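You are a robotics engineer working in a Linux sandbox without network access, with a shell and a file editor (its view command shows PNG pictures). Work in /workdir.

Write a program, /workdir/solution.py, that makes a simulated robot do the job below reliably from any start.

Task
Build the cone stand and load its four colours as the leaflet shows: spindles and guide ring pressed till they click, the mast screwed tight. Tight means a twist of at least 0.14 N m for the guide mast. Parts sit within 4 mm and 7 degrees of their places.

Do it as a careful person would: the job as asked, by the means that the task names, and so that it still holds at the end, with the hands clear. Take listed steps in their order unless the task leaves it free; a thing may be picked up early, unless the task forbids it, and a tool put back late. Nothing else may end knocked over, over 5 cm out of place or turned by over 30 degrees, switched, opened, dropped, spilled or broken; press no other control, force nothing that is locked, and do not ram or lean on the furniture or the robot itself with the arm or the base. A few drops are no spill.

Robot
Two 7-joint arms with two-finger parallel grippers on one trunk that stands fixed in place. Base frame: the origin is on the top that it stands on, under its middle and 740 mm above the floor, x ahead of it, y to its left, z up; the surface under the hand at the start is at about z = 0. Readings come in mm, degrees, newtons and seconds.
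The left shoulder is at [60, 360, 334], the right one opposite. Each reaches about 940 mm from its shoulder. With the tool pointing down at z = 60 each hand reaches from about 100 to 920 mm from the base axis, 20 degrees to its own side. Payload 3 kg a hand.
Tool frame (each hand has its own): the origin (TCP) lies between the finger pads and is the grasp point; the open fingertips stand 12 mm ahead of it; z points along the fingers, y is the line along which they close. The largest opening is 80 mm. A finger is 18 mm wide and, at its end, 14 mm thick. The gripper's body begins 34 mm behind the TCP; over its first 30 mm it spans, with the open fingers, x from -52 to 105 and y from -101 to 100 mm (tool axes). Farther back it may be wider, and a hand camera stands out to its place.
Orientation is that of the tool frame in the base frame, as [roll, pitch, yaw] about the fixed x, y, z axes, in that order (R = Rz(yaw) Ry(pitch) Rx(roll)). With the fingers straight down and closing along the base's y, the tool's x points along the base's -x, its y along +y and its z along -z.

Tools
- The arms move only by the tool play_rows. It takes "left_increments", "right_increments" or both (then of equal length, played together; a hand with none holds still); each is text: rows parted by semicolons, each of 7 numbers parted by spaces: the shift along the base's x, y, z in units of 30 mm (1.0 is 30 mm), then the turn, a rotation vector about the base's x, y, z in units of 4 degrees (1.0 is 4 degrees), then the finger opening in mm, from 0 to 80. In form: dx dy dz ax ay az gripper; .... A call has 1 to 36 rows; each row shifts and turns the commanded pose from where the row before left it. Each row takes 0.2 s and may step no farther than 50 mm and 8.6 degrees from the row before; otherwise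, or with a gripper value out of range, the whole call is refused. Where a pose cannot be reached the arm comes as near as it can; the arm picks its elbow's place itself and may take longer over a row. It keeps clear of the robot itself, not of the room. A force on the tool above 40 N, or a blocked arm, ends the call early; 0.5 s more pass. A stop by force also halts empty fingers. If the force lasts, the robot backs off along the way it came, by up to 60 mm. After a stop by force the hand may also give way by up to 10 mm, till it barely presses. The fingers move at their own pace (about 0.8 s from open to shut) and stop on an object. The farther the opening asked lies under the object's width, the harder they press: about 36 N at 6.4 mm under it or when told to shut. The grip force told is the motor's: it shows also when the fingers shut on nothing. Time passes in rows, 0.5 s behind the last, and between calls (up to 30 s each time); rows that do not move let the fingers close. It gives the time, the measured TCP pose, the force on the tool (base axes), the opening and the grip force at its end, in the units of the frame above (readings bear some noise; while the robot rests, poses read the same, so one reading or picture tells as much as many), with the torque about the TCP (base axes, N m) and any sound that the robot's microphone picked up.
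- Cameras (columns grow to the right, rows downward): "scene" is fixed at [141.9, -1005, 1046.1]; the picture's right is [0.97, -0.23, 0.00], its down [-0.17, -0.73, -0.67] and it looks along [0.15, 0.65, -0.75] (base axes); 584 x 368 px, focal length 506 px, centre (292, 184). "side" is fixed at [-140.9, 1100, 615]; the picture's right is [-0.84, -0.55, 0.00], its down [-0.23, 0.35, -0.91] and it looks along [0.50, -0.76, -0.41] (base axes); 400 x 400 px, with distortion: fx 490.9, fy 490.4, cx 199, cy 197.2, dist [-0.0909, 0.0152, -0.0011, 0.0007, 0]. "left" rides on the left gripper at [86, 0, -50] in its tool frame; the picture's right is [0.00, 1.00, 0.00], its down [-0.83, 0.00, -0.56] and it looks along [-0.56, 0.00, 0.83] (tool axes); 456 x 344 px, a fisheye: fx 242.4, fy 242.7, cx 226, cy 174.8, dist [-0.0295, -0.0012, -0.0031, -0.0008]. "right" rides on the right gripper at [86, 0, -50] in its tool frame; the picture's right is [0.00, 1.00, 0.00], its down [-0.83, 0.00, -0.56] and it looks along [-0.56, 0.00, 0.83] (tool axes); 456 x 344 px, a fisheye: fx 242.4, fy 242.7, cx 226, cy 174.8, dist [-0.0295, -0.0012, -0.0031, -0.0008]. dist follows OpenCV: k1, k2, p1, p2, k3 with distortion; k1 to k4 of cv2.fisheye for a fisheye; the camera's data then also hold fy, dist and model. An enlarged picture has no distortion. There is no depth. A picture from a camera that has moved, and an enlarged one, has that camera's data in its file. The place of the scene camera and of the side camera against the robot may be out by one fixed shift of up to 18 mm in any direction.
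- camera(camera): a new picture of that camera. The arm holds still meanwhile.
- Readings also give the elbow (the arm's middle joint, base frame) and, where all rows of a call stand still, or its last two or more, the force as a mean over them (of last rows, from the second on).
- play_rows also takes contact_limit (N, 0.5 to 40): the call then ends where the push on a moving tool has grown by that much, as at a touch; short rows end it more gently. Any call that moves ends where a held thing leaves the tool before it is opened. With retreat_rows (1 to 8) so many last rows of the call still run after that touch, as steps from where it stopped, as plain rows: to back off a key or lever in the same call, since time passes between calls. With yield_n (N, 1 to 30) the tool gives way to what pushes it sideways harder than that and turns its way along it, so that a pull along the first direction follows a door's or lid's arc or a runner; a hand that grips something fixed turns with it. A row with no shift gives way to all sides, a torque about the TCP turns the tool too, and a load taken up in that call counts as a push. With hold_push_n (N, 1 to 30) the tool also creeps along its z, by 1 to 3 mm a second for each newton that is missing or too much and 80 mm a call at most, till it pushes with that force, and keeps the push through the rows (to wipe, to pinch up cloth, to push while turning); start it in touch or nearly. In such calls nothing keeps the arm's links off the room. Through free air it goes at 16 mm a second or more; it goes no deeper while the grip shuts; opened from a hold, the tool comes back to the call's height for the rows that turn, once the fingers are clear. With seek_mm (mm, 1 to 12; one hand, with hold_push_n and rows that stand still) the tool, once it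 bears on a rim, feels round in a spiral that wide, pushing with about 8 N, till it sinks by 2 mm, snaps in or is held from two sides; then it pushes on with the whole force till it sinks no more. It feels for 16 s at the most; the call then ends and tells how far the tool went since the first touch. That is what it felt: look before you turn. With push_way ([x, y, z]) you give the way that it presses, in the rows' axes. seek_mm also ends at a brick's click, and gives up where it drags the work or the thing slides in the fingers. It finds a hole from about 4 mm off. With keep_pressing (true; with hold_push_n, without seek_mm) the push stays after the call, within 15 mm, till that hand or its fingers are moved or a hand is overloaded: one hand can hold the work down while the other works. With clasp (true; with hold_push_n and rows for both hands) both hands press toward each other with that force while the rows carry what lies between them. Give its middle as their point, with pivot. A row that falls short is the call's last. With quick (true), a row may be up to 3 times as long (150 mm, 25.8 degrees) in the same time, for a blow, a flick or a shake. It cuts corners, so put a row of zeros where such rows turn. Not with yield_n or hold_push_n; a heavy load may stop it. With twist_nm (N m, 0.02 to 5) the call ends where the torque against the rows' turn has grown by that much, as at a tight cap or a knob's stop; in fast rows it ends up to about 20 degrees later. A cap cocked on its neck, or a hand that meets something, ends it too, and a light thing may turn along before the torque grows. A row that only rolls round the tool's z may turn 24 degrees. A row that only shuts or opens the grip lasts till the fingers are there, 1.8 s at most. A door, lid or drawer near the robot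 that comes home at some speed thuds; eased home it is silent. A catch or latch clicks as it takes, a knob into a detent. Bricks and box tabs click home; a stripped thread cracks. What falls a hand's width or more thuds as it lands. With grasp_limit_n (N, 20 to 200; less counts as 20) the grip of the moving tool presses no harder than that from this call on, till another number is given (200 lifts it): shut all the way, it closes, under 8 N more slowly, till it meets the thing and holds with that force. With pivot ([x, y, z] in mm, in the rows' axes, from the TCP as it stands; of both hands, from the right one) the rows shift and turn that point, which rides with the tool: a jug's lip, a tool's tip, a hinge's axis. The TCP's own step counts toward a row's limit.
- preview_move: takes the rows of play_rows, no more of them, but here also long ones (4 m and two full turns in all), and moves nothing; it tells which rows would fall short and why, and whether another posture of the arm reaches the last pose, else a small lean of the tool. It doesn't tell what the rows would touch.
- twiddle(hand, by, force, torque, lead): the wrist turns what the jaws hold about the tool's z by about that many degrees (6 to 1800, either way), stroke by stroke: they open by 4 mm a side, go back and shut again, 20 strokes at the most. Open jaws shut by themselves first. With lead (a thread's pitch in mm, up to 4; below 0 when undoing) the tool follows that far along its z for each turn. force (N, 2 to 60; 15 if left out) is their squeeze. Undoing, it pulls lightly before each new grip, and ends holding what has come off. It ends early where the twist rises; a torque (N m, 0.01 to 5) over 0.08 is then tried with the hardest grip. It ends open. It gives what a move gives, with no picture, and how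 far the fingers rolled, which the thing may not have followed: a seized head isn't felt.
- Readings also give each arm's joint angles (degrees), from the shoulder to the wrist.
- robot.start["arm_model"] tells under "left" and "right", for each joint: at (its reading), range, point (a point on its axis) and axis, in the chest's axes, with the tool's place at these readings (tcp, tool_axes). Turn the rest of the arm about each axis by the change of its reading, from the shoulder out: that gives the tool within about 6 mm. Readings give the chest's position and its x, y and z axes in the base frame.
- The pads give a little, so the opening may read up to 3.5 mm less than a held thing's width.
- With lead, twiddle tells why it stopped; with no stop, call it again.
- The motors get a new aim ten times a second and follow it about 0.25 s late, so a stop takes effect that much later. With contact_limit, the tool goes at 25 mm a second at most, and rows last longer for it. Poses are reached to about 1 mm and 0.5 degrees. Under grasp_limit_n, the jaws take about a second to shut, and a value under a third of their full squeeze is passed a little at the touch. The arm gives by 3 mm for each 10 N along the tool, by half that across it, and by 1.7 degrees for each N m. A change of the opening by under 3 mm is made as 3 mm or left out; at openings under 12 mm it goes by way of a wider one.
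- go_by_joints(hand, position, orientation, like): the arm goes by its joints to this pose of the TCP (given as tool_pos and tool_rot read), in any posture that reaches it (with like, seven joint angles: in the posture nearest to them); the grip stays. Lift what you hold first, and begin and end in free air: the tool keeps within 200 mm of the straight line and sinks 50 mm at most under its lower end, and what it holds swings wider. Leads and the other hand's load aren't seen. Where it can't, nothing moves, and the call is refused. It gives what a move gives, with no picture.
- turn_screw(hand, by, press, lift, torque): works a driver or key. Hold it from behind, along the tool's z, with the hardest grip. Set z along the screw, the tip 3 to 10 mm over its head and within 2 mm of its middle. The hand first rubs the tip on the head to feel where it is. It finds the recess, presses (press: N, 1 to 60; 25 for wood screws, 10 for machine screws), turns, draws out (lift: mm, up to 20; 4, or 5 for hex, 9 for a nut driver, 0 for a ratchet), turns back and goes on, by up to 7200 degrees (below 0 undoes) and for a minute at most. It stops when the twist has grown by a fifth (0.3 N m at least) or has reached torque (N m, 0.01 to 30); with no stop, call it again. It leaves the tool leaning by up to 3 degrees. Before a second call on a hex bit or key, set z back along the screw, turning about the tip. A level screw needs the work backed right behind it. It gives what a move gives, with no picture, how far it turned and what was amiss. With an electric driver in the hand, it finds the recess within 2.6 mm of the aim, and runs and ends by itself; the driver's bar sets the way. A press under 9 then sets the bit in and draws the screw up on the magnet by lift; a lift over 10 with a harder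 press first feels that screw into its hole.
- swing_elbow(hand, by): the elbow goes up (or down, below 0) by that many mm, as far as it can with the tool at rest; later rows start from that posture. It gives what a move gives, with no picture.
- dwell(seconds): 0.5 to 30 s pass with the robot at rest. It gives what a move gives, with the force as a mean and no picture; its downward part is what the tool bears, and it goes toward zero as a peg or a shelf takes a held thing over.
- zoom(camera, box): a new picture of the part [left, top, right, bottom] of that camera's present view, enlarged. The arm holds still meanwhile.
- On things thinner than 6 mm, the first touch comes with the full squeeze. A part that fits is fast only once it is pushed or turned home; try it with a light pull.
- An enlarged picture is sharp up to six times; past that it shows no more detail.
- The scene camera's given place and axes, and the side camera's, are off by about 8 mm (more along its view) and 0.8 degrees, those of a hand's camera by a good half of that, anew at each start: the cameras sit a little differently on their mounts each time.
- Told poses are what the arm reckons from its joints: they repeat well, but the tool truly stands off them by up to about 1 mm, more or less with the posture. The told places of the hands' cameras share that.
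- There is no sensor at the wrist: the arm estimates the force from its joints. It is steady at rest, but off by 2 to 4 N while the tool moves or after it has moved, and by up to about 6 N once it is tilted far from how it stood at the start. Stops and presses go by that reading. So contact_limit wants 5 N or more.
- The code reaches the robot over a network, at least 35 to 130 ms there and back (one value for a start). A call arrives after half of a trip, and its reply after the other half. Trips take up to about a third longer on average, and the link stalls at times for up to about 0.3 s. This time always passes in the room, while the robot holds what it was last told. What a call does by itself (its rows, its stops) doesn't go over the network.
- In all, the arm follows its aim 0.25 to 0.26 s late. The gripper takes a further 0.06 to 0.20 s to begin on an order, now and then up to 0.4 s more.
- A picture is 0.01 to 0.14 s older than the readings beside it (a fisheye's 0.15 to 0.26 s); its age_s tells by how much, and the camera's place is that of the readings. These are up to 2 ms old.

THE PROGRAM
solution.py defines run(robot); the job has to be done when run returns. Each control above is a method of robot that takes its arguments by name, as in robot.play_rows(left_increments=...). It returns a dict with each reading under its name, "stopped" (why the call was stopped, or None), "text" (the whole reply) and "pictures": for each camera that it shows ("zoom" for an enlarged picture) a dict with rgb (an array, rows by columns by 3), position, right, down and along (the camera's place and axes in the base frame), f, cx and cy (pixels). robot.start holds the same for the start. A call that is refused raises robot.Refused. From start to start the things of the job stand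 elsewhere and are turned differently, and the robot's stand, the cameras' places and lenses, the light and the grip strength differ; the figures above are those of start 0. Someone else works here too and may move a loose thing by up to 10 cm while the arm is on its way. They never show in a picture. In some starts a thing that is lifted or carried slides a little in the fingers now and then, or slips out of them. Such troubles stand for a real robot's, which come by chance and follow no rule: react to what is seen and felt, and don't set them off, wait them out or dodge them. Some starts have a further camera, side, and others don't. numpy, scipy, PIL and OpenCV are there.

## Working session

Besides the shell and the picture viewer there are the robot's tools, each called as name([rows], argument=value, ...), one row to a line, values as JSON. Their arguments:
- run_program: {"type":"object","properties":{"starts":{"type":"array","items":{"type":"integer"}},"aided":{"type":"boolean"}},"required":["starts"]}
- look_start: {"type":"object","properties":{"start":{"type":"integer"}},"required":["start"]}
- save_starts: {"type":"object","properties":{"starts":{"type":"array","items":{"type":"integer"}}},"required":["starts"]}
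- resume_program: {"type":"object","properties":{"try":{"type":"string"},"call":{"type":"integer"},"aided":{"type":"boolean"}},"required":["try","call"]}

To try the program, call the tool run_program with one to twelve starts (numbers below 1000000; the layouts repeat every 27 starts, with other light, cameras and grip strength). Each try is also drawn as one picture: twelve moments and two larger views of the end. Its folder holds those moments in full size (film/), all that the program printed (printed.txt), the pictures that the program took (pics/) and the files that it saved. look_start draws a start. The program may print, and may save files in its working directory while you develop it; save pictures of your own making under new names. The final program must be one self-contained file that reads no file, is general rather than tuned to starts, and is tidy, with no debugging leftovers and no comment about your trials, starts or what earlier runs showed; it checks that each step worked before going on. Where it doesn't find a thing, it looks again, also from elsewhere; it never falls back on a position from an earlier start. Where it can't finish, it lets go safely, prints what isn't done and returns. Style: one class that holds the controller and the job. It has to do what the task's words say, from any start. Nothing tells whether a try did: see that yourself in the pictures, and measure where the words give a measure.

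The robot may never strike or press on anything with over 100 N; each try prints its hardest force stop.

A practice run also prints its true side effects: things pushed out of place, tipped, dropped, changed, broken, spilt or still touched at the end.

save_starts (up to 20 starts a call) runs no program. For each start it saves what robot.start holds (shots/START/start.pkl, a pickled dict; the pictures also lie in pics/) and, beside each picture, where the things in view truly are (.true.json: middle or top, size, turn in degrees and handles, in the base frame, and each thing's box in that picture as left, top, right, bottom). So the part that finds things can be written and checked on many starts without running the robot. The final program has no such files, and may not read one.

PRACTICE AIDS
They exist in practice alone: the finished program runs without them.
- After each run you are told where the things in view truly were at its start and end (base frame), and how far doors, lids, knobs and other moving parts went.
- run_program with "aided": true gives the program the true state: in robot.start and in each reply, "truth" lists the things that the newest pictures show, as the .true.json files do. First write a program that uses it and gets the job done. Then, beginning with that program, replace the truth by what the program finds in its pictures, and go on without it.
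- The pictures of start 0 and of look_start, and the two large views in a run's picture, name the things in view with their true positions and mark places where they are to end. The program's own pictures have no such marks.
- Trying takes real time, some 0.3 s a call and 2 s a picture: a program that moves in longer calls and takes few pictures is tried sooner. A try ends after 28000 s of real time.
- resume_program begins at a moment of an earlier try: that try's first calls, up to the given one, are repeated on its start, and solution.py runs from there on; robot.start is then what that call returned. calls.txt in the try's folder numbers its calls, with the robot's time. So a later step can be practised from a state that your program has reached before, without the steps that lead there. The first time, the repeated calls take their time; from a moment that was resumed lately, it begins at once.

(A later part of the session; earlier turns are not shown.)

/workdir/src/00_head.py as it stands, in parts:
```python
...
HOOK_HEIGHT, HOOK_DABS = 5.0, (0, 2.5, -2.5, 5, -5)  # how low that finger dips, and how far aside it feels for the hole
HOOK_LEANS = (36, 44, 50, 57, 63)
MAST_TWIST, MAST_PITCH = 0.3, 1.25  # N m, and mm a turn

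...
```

```bash
cd /workdir; cat src/40_find.py
```

```text
    # ------------------------------------------------------------------ the plate, the block and the leaflet

    def empty_holes(self, name):
        taken = [thing.place.point for thing in self.things if thing.place is not None and thing.place.slab == name]
        return [hole for hole in SLABS[name]["holes"] if hole not in taken]

    def slot(self, kind, hole):
        """The place of a pin in a hole of the block."""
        return self.new_place("block", hole, SLABS["block"]["top"], PIN_IN_BLOCK[kind])

    def put(self, thing, place):
        """Notes that a part rests in this place."""
        thing.place, thing.foot, thing.axis = place, self.at(place, place.home), UP

    def move_slab(self, name, slab):
        """Notes where a slab lies, and with it the parts on it."""
        self.slabs[name] = slab
        for thing in self.things:
            if thing.place is not None and thing.place.slab == name:
                thing.foot = self.at(thing.place, thing.foot[2])

    def measure_slab(self, view, name):
        """Refines a slab's place from its top edges, its holes and the pins that stand in it."""
        slab = self.slabs[name]
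        groups = [self.shown(view, self.slab_edges(name, slab))]
        for thing in self.things:
            if thing.kind in PIN_IN_BLOCK and thing.place is not None and thing.place.slab == name:
                edges = self.part_edges(thing.kind, thing.foot, UP, view.eye)
                groups.append(self.shown(view, edges[edges[:, 2] >= SLABS[name]["top"]], [thing]))
        shift, turn, score = self.match([(view, np.vstack(groups))], self.on(slab, (0, 0), 0),
                                        self.level_freedoms(7, 2.5))
        if score > GOOD_FIT:
            self.move_slab(name, slab + [*shift[:2], self.bearing(turn[:, 0])])

    def face_plate(self, view, slab):
        """The plate turned so that its yellow label is at its front, or None if that is not clear."""
        label, top = [(-87, y) for y in range(-32, 33, 4)], SLABS["plate"]["top"]
        turned = [np.array([*slab[:2], self.wrap(slab[2] + turn)]) for turn in (0, 90, 180, 270)]
        yellow = [self.tint_at(view, "yellow", np.array([self.on(one, point, top) for point in label]))
                  for one in turned]
        return turned[int(np.argmax(yellow))] if max(yellow) > 0.15 and sorted(yellow)[2] < max(yellow) / 2 else None

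    def find_slab(self, views, name):
        """Looks for the plate or the block: all over the table, or round where it was."""
        shape, before, best = SLABS[name], self.slabs[name], (GOOD_FIT, None)
        tint, period, reach = ("teal", 90, (25, 12)) if name == "plate" else ("brown", 180, (18, 6))
        for view in views:
            for spot in self.spots([view], tint, [shape["top"]], shape["half"], range(0, period, 6), 2):
                slab, score = self.fit_slab(view, name, spot[:3], *reach)
                if before is not None:
                    slab[2] = before[2] + self.wrap(slab[2] - before[2], period)
                elif name == "plate":
                    slab = self.face_plate(view, slab)
                plausible = slab is not None and (before is None or self.apart(slab, before) < MOVED_AT_MOST)
                if plausible and score > best[0]:
                    best = (score, slab)
        if best[1] is not None:
            self.move_slab(name, best[1])
        return best[1] is not None

    def sort_pins(self, views):
        """Tells which hole of the block holds the mast; the spindles stand in the others."""
        mast, *spindles = [thing for thing in self.things if thing.kind in PIN_IN_BLOCK]

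        def score(hole):
            self.put(mast, self.slot("mast", hole))
            return sum(self.fit_part([view], mast, mast.foot, UP, self.level_freedoms(8), seen_above=110)[2]
                       for view in views)

        first = max(SLABS["block"]["holes"], key=score)
        holes = sorted(SLABS["block"]["holes"], key=lambda hole: self.apart(hole, first))
        for pin, hole in zip([mast, *spindles], holes):
            self.put(pin, self.slot(pin.kind, hole))

    def fit_panel(self, view, sheet, shift, turn):
        """The leaflet's place from the dark square of its view from above."""
        corners = PANEL_MIDDLE + PANEL_HALF * np.array([[1, 1], [-1, 1], [-1, -1], [1, -1], [1, 1]])
        points = [self.on_sheet(sheet, *corner) for corner in corners]
        edges = np.vstack([self.line(start, end, 20) for start, end in zip(points, points[1:])])
        pivot, seen = self.on_sheet(sheet, *PANEL_MIDDLE), self.in_sight(view, edges[:, :3])
        moved, turned, score = self.match([(view, edges[seen])], pivot, self.level_freedoms(shift, turn))
        origin = pivot + moved + turned @ (self.on_sheet(sheet, 0, 0) - pivot)
        return np.array([*origin[:2], sheet[2] + self.bearing(turned[:, 0])]), score * min(1.0, seen.mean() / 0.7)

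    def read_panel(self, view, sheet):
        """The colour at each corner of the plate as the panel shows it, or None if it is not clear."""
        ring = np.vstack([self.circle(np.zeros(3), radius, 16)[:, :2] for radius in (6.5, 8, 9.5)])
        shares = np.array([[self.tint_at(view, colour, np.array([
            self.on_sheet(sheet, *point) for point in PANEL_MIDDLE + PANEL_SCALE * np.array([-y, x]) + ring]))
            for colour in COLOURS] for x, y in CORNERS])
        order = shares.argmax(1)
        clear = len(set(order)) == len(COLOURS) and np.all(shares.max(1) > 0.04 + 2 * np.sort(shares, axis=1)[:, -2])
        front = np.array([self.on_sheet(sheet, *(PANEL_MIDDLE + [x, 3.5 - PANEL_HALF])) for x in range(-14, 15, 2)])
        return [COLOURS[index] for index in order] if clear and self.tint_at(view, "yellow", front) > 0.1 else None

    def read_leaflet(self, view):
        """Finds the leaflet in a view that the hand still has, and reads the cones' places off it."""
        middle, plate, guesses = self.on_sheet(np.zeros(3), *PANEL_MIDDLE), self.slabs["plate"], []
        for spot in self.spots([view], "teal", [middle[2]], (PANEL_HALF, PANEL_HALF), range(-40, 41, 10), 12):
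            if plate is None or self.apart(spot, plate) > 130:
                origin = spot[:2] - (self.yawed(spot[2]) @ middle)[:2]
                guesses.append(self.fit_panel(view, np.array([*origin, spot[2]]), 16, 25))
        for sheet, score in sorted(guesses, key=lambda guess: -guess[1])[:2]:
            if score > GOOD_FIT:
                close = self.look(view.hand, self.on_sheet(sheet, *PANEL_MIDDLE), 75)
                sheet, score = self.fit_panel(close, sheet, 6, 8)
                colours = self.read_panel(close, sheet) if score > GOOD_FIT else None
                if colours:
                    self.slabs["sheet"], self.colour_plan = sheet, colours
                    return

    # ------------------------------------------------------------------ finding the parts

    def coloured(self, view, thing, foot, axis):
        """How well a part in this place would show its colour, from 0 to 1."""
        frame = self.frame_along(axis)
        toward = self.unit(((view.eye - foot) @ frame) * [1, 1, 0])
        skin = np.vstack([self.circle(height * UP, radius, 16)[:, :3] for radius, height in PARTS[thing.kind]["skin"]])
        near_side = self.unit(skin * [1, 1, 0]) @ toward > 0.3
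        return self.tint_at(view, thing.tint, foot + skin[near_side] @ frame.T)

    def recognise(self, views, thing, foot, axis, freedoms):
        """Fits a part near a guess; the score counts only if the colour is right as well."""
        foot, axis, score = self.fit_part(views, thing, foot, axis, freedoms, self.middle(thing.kind, foot, axis))
        return foot, axis, score * min(1.0, np.mean([self.coloured(view, thing, foot, axis) for view in views]) / 0.15)

    def candidates(self, views, thing, heights, count):
        """The points at these heights, clear of the robot, where the views may show a part."""
        patch, bases = PARTS[thing.kind]["patch"], [(np.zeros(3), 62)] + [(arm.foot, 85) for arm in self.arms.values()]
        if thing.kind == "pad":
            spots = self.rim_spots(views, heights, count)
        else:
            yaws = (0,) if np.isscalar(patch) else range(0, 180, 15)
            spots = self.spots(views, thing.tint, heights, patch, yaws, count)
        return [spot[[0, 1, 3]] for spot in spots if all(self.apart(spot, base) > radius for base, radius in bases)]

    def sightings(self, views, thing):
        """The places (score, foot) where all these views show a part like this one standing on the table."""
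        part, found = PARTS[thing.kind], []
        height = np.mean(part["skin"], axis=0)[1]
        for spot in self.candidates(views, thing, [height], 6 if thing.kind == "pad" else 3):
            foot, _, score = self.recognise(views, thing, np.array([*spot[:2], 0]), UP,
                                            self.level_freedoms(25 if thing.kind == "cone" else 12))
            slant = min(self.apart(foot, view.eye) / view.eye[2] for view in views)
            if (score > part["sure"] and slant < (1.1 if thing.kind == "pad" else 1.5)
                    and not self.ground(self.circle(foot, 18, 8)[:, :3])):
                found.append((score - 0.1 * slant, foot))
        return found

    def find_standing(self, groups, things):
        """Looks in groups of views for these parts standing on the table; those that are not seen keep their places."""
        seen, missing = {}, list(things)
        for thing in sorted(things, key=lambda thing: thing.kind == "pad"):
            if thing.name not in seen:
                seen[thing.name] = [sighting for views in groups for sighting in self.sightings(views, thing)]
            taken = [other.foot for other in self.things if other.foot is not None and not self.among(other, missing)]
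            for _, foot in sorted(seen[thing.name], key=lambda sighting: -sighting[0]):
                if (all(self.apart(foot, place) > 40 for place in taken)
                        and (thing.foot is None or self.apart(foot, thing.foot) < MOVED_AT_MOST)):
                    thing.foot, thing.axis = foot, UP
                    missing = [other for other in missing if other is not thing]
                    break
        return not missing

    def lowest(self, kind, foot, axis, margin=2.0):
        """The least height of a part over the table or a slab; a pin's tip does not count, as it may be in a hole."""
        circles = PARTS[kind]["outline"] + [(HOOP_RADIUS, HOOP_HEIGHT)] * (kind == "ring")
        downhill = self.unit(axis[2] * axis - UP)
        points = np.array([foot + height * axis + radius * downhill for radius, height in circles
                           if radius > HOLE_RADIUS])
        return (points[:, 2] - self.slab_tops(points, margin)).min()

    def attitudes(self, views, thing, point):
        """The ways (foot, axis, score) in which a part may rest if its colour shows near this point, the best first."""
        part, ways = PARTS[thing.kind], []
        height = np.mean(part["skin"], axis=0)[1]
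        shifts = np.array(list(itertools.product((-10, -5, 0, 5, 10), (-10, -5, 0, 5, 10), (-14, -7, 0, 7, 14))), float)
        for tilt in np.radians(part["tilts"]):
            for bearing in np.linspace(0, 360, int(np.sin(tilt) * (14 + height / 2.2)) + 1, endpoint=False):
                axis = self.yawed(bearing) @ [np.sin(tilt), 0, np.cos(tilt)]
                feet = point - height * axis + shifts
                feet = feet[feet[:, 2] + self.lowest(thing.kind, np.zeros(3), axis) > -5]
                scores = np.zeros(len(feet))
                for view in views if len(feet) else ():
                    edges = self.part_edges(thing.kind, np.zeros(3), axis, view.eye - feet.mean(0))[::2]
                    blur = 1.5 * view.lens["f"] / np.linalg.norm(point - view.eye)
                    scores += self.edge_strength(view, feet[:, None] + edges[:, :3], edges[:, 3:], blur).mean(1)
                    scores += 0.2 * self.coloured(view, thing, feet[scores.argmax()], axis)
                ways += [(feet[scores.argmax()], axis, scores.max())] if len(feet) else []
        return sorted(ways, key=lambda way: -way[2])

    def tips(self, axis, turn):
        """The freedoms of a part to tip any way."""
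        return np.c_[np.zeros((2, 3)), turn * self.frame_along(axis).T[:2]].tolist()

    def fit_freely(self, views, thing, guesses):
        """Recognises a part, free to shift and to tip, from each of these guesses; the best fit comes first."""
        fits = []
        for foot, axis, *_ in guesses:
            for shift, turn in ((6, 10), (2, 4)):
                foot, axis, score = self.recognise(views, thing, foot, axis,
                                                   self.level_freedoms(shift, lift=shift) + self.tips(axis, turn))
            fits.append((foot, axis, score))
        return sorted(fits, key=lambda fit: -fit[2])

    def rests(self, kind, foot, axis):
        """Whether a part could lie so: on something, and not in it."""
        propped = self.gap(self.placed(kind, foot, axis), self.part_spheres()) < 6
        return self.lowest(kind, foot, axis, margin=-4.0) > -4 and (propped or self.lowest(kind, foot, axis) < 15)

    def find_fallen(self, hand, thing, point):
        """Looks from two sides for a part that lies in any attitude near a point, then more closely to measure it."""
        part = PARTS[thing.kind]
        views = self.look_round(hand, point, max(part["frame"], np.mean(part["skin"], axis=0)[1]) + 28)
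        if len(views) < 2:
            return False
        in_place = [(self.at(place, place.home + 2), UP) for place in self.free_places(thing)
                    if self.apart(point, self.at(place, 0)) < 30]
        fits = self.fit_freely(views, thing, self.attitudes(views, thing, point)[:6] + in_place)
        if not fits or fits[0][2] < part["sure"]:
            return False
        closer = self.look_round(hand, self.middle(thing.kind, *fits[0][:2]), part["frame"] + 5)
        for foot, axis, score in self.fit_freely(closer, thing, fits[:4] + in_place) if len(closer) == 2 else fits:
            if score > part["sure"] + 0.05 and self.rests(thing.kind, foot, axis):
                grounded = np.array([*foot[:2], self.ground(foot[None])])
                stands = self.tilt(axis) < 6 and abs(foot[2] - grounded[2]) < 3
                thing.foot, thing.axis = (grounded, UP) if stands else (foot, axis)
                self.settle(thing)
                return True
        return False

    def free_places(self, thing):
        """The free seats of parts like this one and, for a pin, the empty holes of the block."""
        seats = [other.goal for other in self.things if other.name == thing.name and other.place is not other.goal]
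        return seats + [self.slot(thing.kind, hole) for hole in self.empty_holes("block") if thing.kind in PIN_IN_BLOCK]

    def settle(self, thing):
        """Notes it if a part that was found stands in such a free place; like parts may trade their seats."""
        for place in self.free_places(thing):
            if (self.tilt(thing.axis) < 15 and thing.foot[2] < place.entry - 1
                    and self.apart(thing.foot, self.at(place, 0)) < 6):
                for other in self.things:
                    if other.goal is place:
                        other.goal, thing.goal = thing.goal, place
                self.put(thing, place)

    def viewpoints(self, hand, point, lift=0.0):
        """Poses from which to look down on a point: one on each side of it, as far as the hand has room there."""
        outward, poses = self.bearing(point - self.arms[hand].foot), []
        spheres = self.surroundings(hand, (), self.parked_angles(self.other(hand), point))
        for aside in (-75, 75):
            for height, lean in SEARCH_STANCES:
                place = point + self.yawed(outward) @ [4 * lean - 60, aside, 0]
                pose = np.array([*place[:2], height + lift, outward + 180, lean])
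                if self.sweep(hand, [pose], None, spheres, 80)[0] > 20:
                    poses.append(pose)
                    break
        return poses

    def viewer(self, point, preferred):
        """The hand that can see a point from more sides; if both do as well, the preferred one."""
        return max((preferred, self.other(preferred)), key=lambda hand: len(self.viewpoints(hand, point)))

    def look_round(self, hand, point, radius=None):
        """Views down on a point from two sides, as far as the hand can get there; with a radius, enlarged."""
        self.park(self.other(hand), point)
        self.arms[hand].opening, views = 80.0, []
        for pose in self.viewpoints(hand, point, 30 * (radius is None)):
            with contextlib.suppress(self.Trouble):
                self.travel(hand, pose)
                views.append(self.look(hand, None if radius is None else point, radius))
        return views

    def search(self, thing):
        """Looks for a part whose place is not known: first round where it was lost, then over the whole table."""
        first = [] if thing.lost_at is None else [thing.lost_at[:2]] * 2
        stations = sorted(SEARCH_STATIONS, key=lambda station: self.apart(station, (first or SEARCH_STATIONS)[0]))
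        inspected = []
        for number, station in enumerate(first + stations):
            point = np.array([*station, 0.0])
            hand = min(HANDS, key=lambda hand: abs(self.apart(point, self.arms[hand].foot) - 430)
                       + (self.arms[hand].facing is not None) * (-120 if number == 1 else 120))
            views = self.look_round(self.viewer(point, hand), point)
            if views and thing.kind not in PIN_IN_BLOCK and self.find_standing([views], [thing]):
                return
            for view in views:
                self.blot_known(view, thing.tint)
            for spot in self.candidates(views, thing, FALLEN_HEIGHTS, 8)[:3] if len(views) == 2 else ():
                hand = self.viewer(spot, views[0].hand)
                if not any(used == hand and np.linalg.norm(spot - old) < 15 for used, old in inspected):
                    inspected.append((hand, spot))
                    if self.find_fallen(hand, thing, spot):
                        return
        raise self.Stuck("the %s was not found" % thing.name)

    def forget(self, thing, point):
        thing.foot, thing.place, thing.lost_at = None, None, point

    def refresh(self, view):
        """Checks that what lies round the hand is where it was, and finds it anew if not."""
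        here = view.tool[0]
        for name in SLABS:
            slab = self.slabs[name]
            if self.apart(slab, here) < 190:
                seen, score = self.fit_slab(view, name, slab, 14, 6)
                if score < GOOD_FIT:
                    self.find_slab([view], name)
                elif self.apart(seen, slab) > 5 or abs(seen[2] - slab[2]) > 2:
                    self.move_slab(name, seen)
                if self.apart(self.slabs[name], here) < 125:
                    self.measure_slab(view, name)
        self.find_standing([[view]], [
            thing for thing in self.things
            if thing.foot is not None and thing.place is None and thing.kind not in PIN_IN_BLOCK
            and self.tilt(thing.axis) == 0 and self.apart(thing.foot, here) < (170 if thing.kind == "pad" else 260)
            and self.recognise([view], thing, thing.foot, UP, self.level_freedoms(10))[2] < PARTS[thing.kind]["sure"]])

    # ------------------------------------------------------------------ survey and calibration

    def take_stock(self, views):
        """Takes in whatever of the job is not yet known."""
        if self.slabs["plate"] is None:
            self.find_slab(views, "plate")
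        if self.slabs["block"] is None and self.find_slab(views, "block"):
            self.sort_pins(views)
        for view in views:
            if self.colour_plan is None:
                self.read_leaflet(view)
        self.find_standing([[view] for view in views],
                           [thing for thing in self.things if thing.foot is None and thing.kind not in PIN_IN_BLOCK])

    def survey(self):
        """Looks over the table with both hands, and from further places while anything is missing."""
        for hand in HANDS:
            x, y = self.pose(hand)[:2]
            self.leg(hand, np.array([min(x, 440), y, 360, 180, 0]))
        for x, aside, z, lean in SURVEY_STATIONS:
            for hand in HANDS:
                self.leg(hand, np.array([x, -aside * self.arms[hand].side, z, 180, lean], float), swing=True)
            self.overviews += [self.look(hand) for hand in HANDS]
            self.take_stock(self.overviews[-2:])
            missing = [name for name, slab in self.slabs.items() if slab is None]
            if not missing and all(thing.foot is not None for thing in self.things):
                return
        if missing:
            raise self.Trouble("the %s was not found" % " or the ".join(missing))

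    def review(self):
        """Goes over the survey's views again, now that the cameras are calibrated."""
        for view in self.overviews:
            view.eye, view.axes = self.camera_place(view, self.arms[view.hand].camera_error)
        for thing in self.things:
            self.forget(thing, thing.foot)
        self.find_slab(self.overviews, "block")
        self.sort_pins(self.overviews)
        self.take_stock(self.overviews)

    def sight_holes(self, hand, roll, lean):
        """A view of the plate with the wrist so turned, and the pixels of the holes that show in it."""
        arm, top = self.arms[hand], SLABS["plate"]["top"]
        middle, spheres = self.on(self.slabs["plate"], (0, 0), top), self.surroundings(hand)
        heading = self.bearing(middle - arm.foot) + 180 - arm.side * roll
        for height in (130, 160, 190, 220, 250):
            pose = np.array([*middle[:2], height, heading, lean])
            if self.sweep(hand, [pose], None, spheres, arm.opening)[0] > 25:
                break
        else:
            return None, []
        self.travel(hand, pose)
        view = self.look(hand, middle, 105)
        return view, self.hole_pixels(view)

    def hole_pixels(self, view):
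        """The plate's holes that show clearly, each with its pixel. The camera may be nearer or farther than told."""
        plate, top = self.slabs["plate"], SLABS["plate"]["top"]
        middle, edges = self.on(plate, (0, 0), top), self.shown(view, self.slab_edges("plate", plate))
        along_view = [*(26 * self.unit(middle - view.eye)), 0, 0, 0]
        shift, turn, _ = self.match([(view, edges)], middle, [*self.level_freedoms(22, 4), along_view])
        fits = [(hole, *self.fit_hole(view, middle + shift + turn @ (self.on(plate, hole, top) - middle), 6))
                for hole in SLABS["plate"]["holes"]]
        return [(hole, self.project(view, point)) for hole, point, score in fits if score > 0.8]

    def calibrate(self, hand):
        """Finds how the hand's camera truly sits, from the plate's holes seen with the wrist turned several ways.

        The unknowns are the camera's error, the plate's place and, for each view, how far the arm is off.
        """
        def misses(values):
            rows = [0.04 * values[:3], 0.4 * values[3:6], 0.25 * values[9:]]
            for (view, holes), offset in zip(sighted, values[9:].reshape(-1, 3)):
                view.eye, view.axes = self.camera_place(view, values[:6])
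                for hole, pixel in holes:
                    point = self.on(values[6:9], hole, SLABS["plate"]["top"]) + offset
                    rows.append((self.project(view, point) - pixel) * np.linalg.norm(point - view.eye) / view.lens["f"])
            return np.concatenate(rows)

        self.park(self.other(hand), self.on(self.slabs["plate"], (0, 0), 0))
        sighted = [self.sight_holes(hand, roll, lean) for roll, lean in CALIBRATION_TURNS]
        sighted = [(view, holes) for view, holes in sighted if holes]
        if sum(len(holes) for _, holes in sighted) >= 14:
            guess = np.r_[np.zeros(6), self.slabs["plate"], np.zeros(3 * len(sighted))]
            fit = least_squares(misses, guess, loss="soft_l1", f_scale=0.4)
            if np.percentile(np.abs(fit.fun), 85) < 0.8 and np.abs(fit.x[9:]).max() < 5:
                self.arms[hand].camera_error = fit.x[:6]
                return self.move_slab("plate", fit.x[6:9])
        self.travel(hand, np.array([*self.slabs["plate"][:2], 300, self.pose(hand)[3], 20]))
        self.find_slab([self.look(hand)], "plate")
        raise self.Trouble("the %s camera could not be calibrated" % hand)
```

```bash
cd /workdir; python3 - <<'E'
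import sys
sys.path.insert(0,'dev'); from ed import sub
sub('00_head.py', "HOOK_LEANS = (36, 44, 50, 57, 63)\n", "HOOK_LEANS = (36, 44, 50, 57, 63)  # the leans at which a fingertip's corner fits that hole\n")
E
cat src/*.py > solution.py; cp solution.py dev/cand_060.py; python3 -m pyflakes solution.py 2>&1 | head; python3 -c "import ast;ast.parse(open('solution.py').read())"; python3 - <<'E'
import re
s=open('/workdir/solution.py').read()
for n in re.findall(r'def (\w+)\(',s):
    if len(re.findall(r'\b'+n+r'\b',s))<2: print('unused',n)
for n in set(re.findall(r'\b[A-Z][A-Z_]{2,}\b',s)):
    if len(re.findall(r'\b'+n+r'\b',s))<2: print('unused',n)
E
grep -n "open(\|pickle\|truth\|imwrite\|np.save" solution.py
```

```text
python3.13: No module named pyflakes
unused __init__
unused INTER_LINEAR
```

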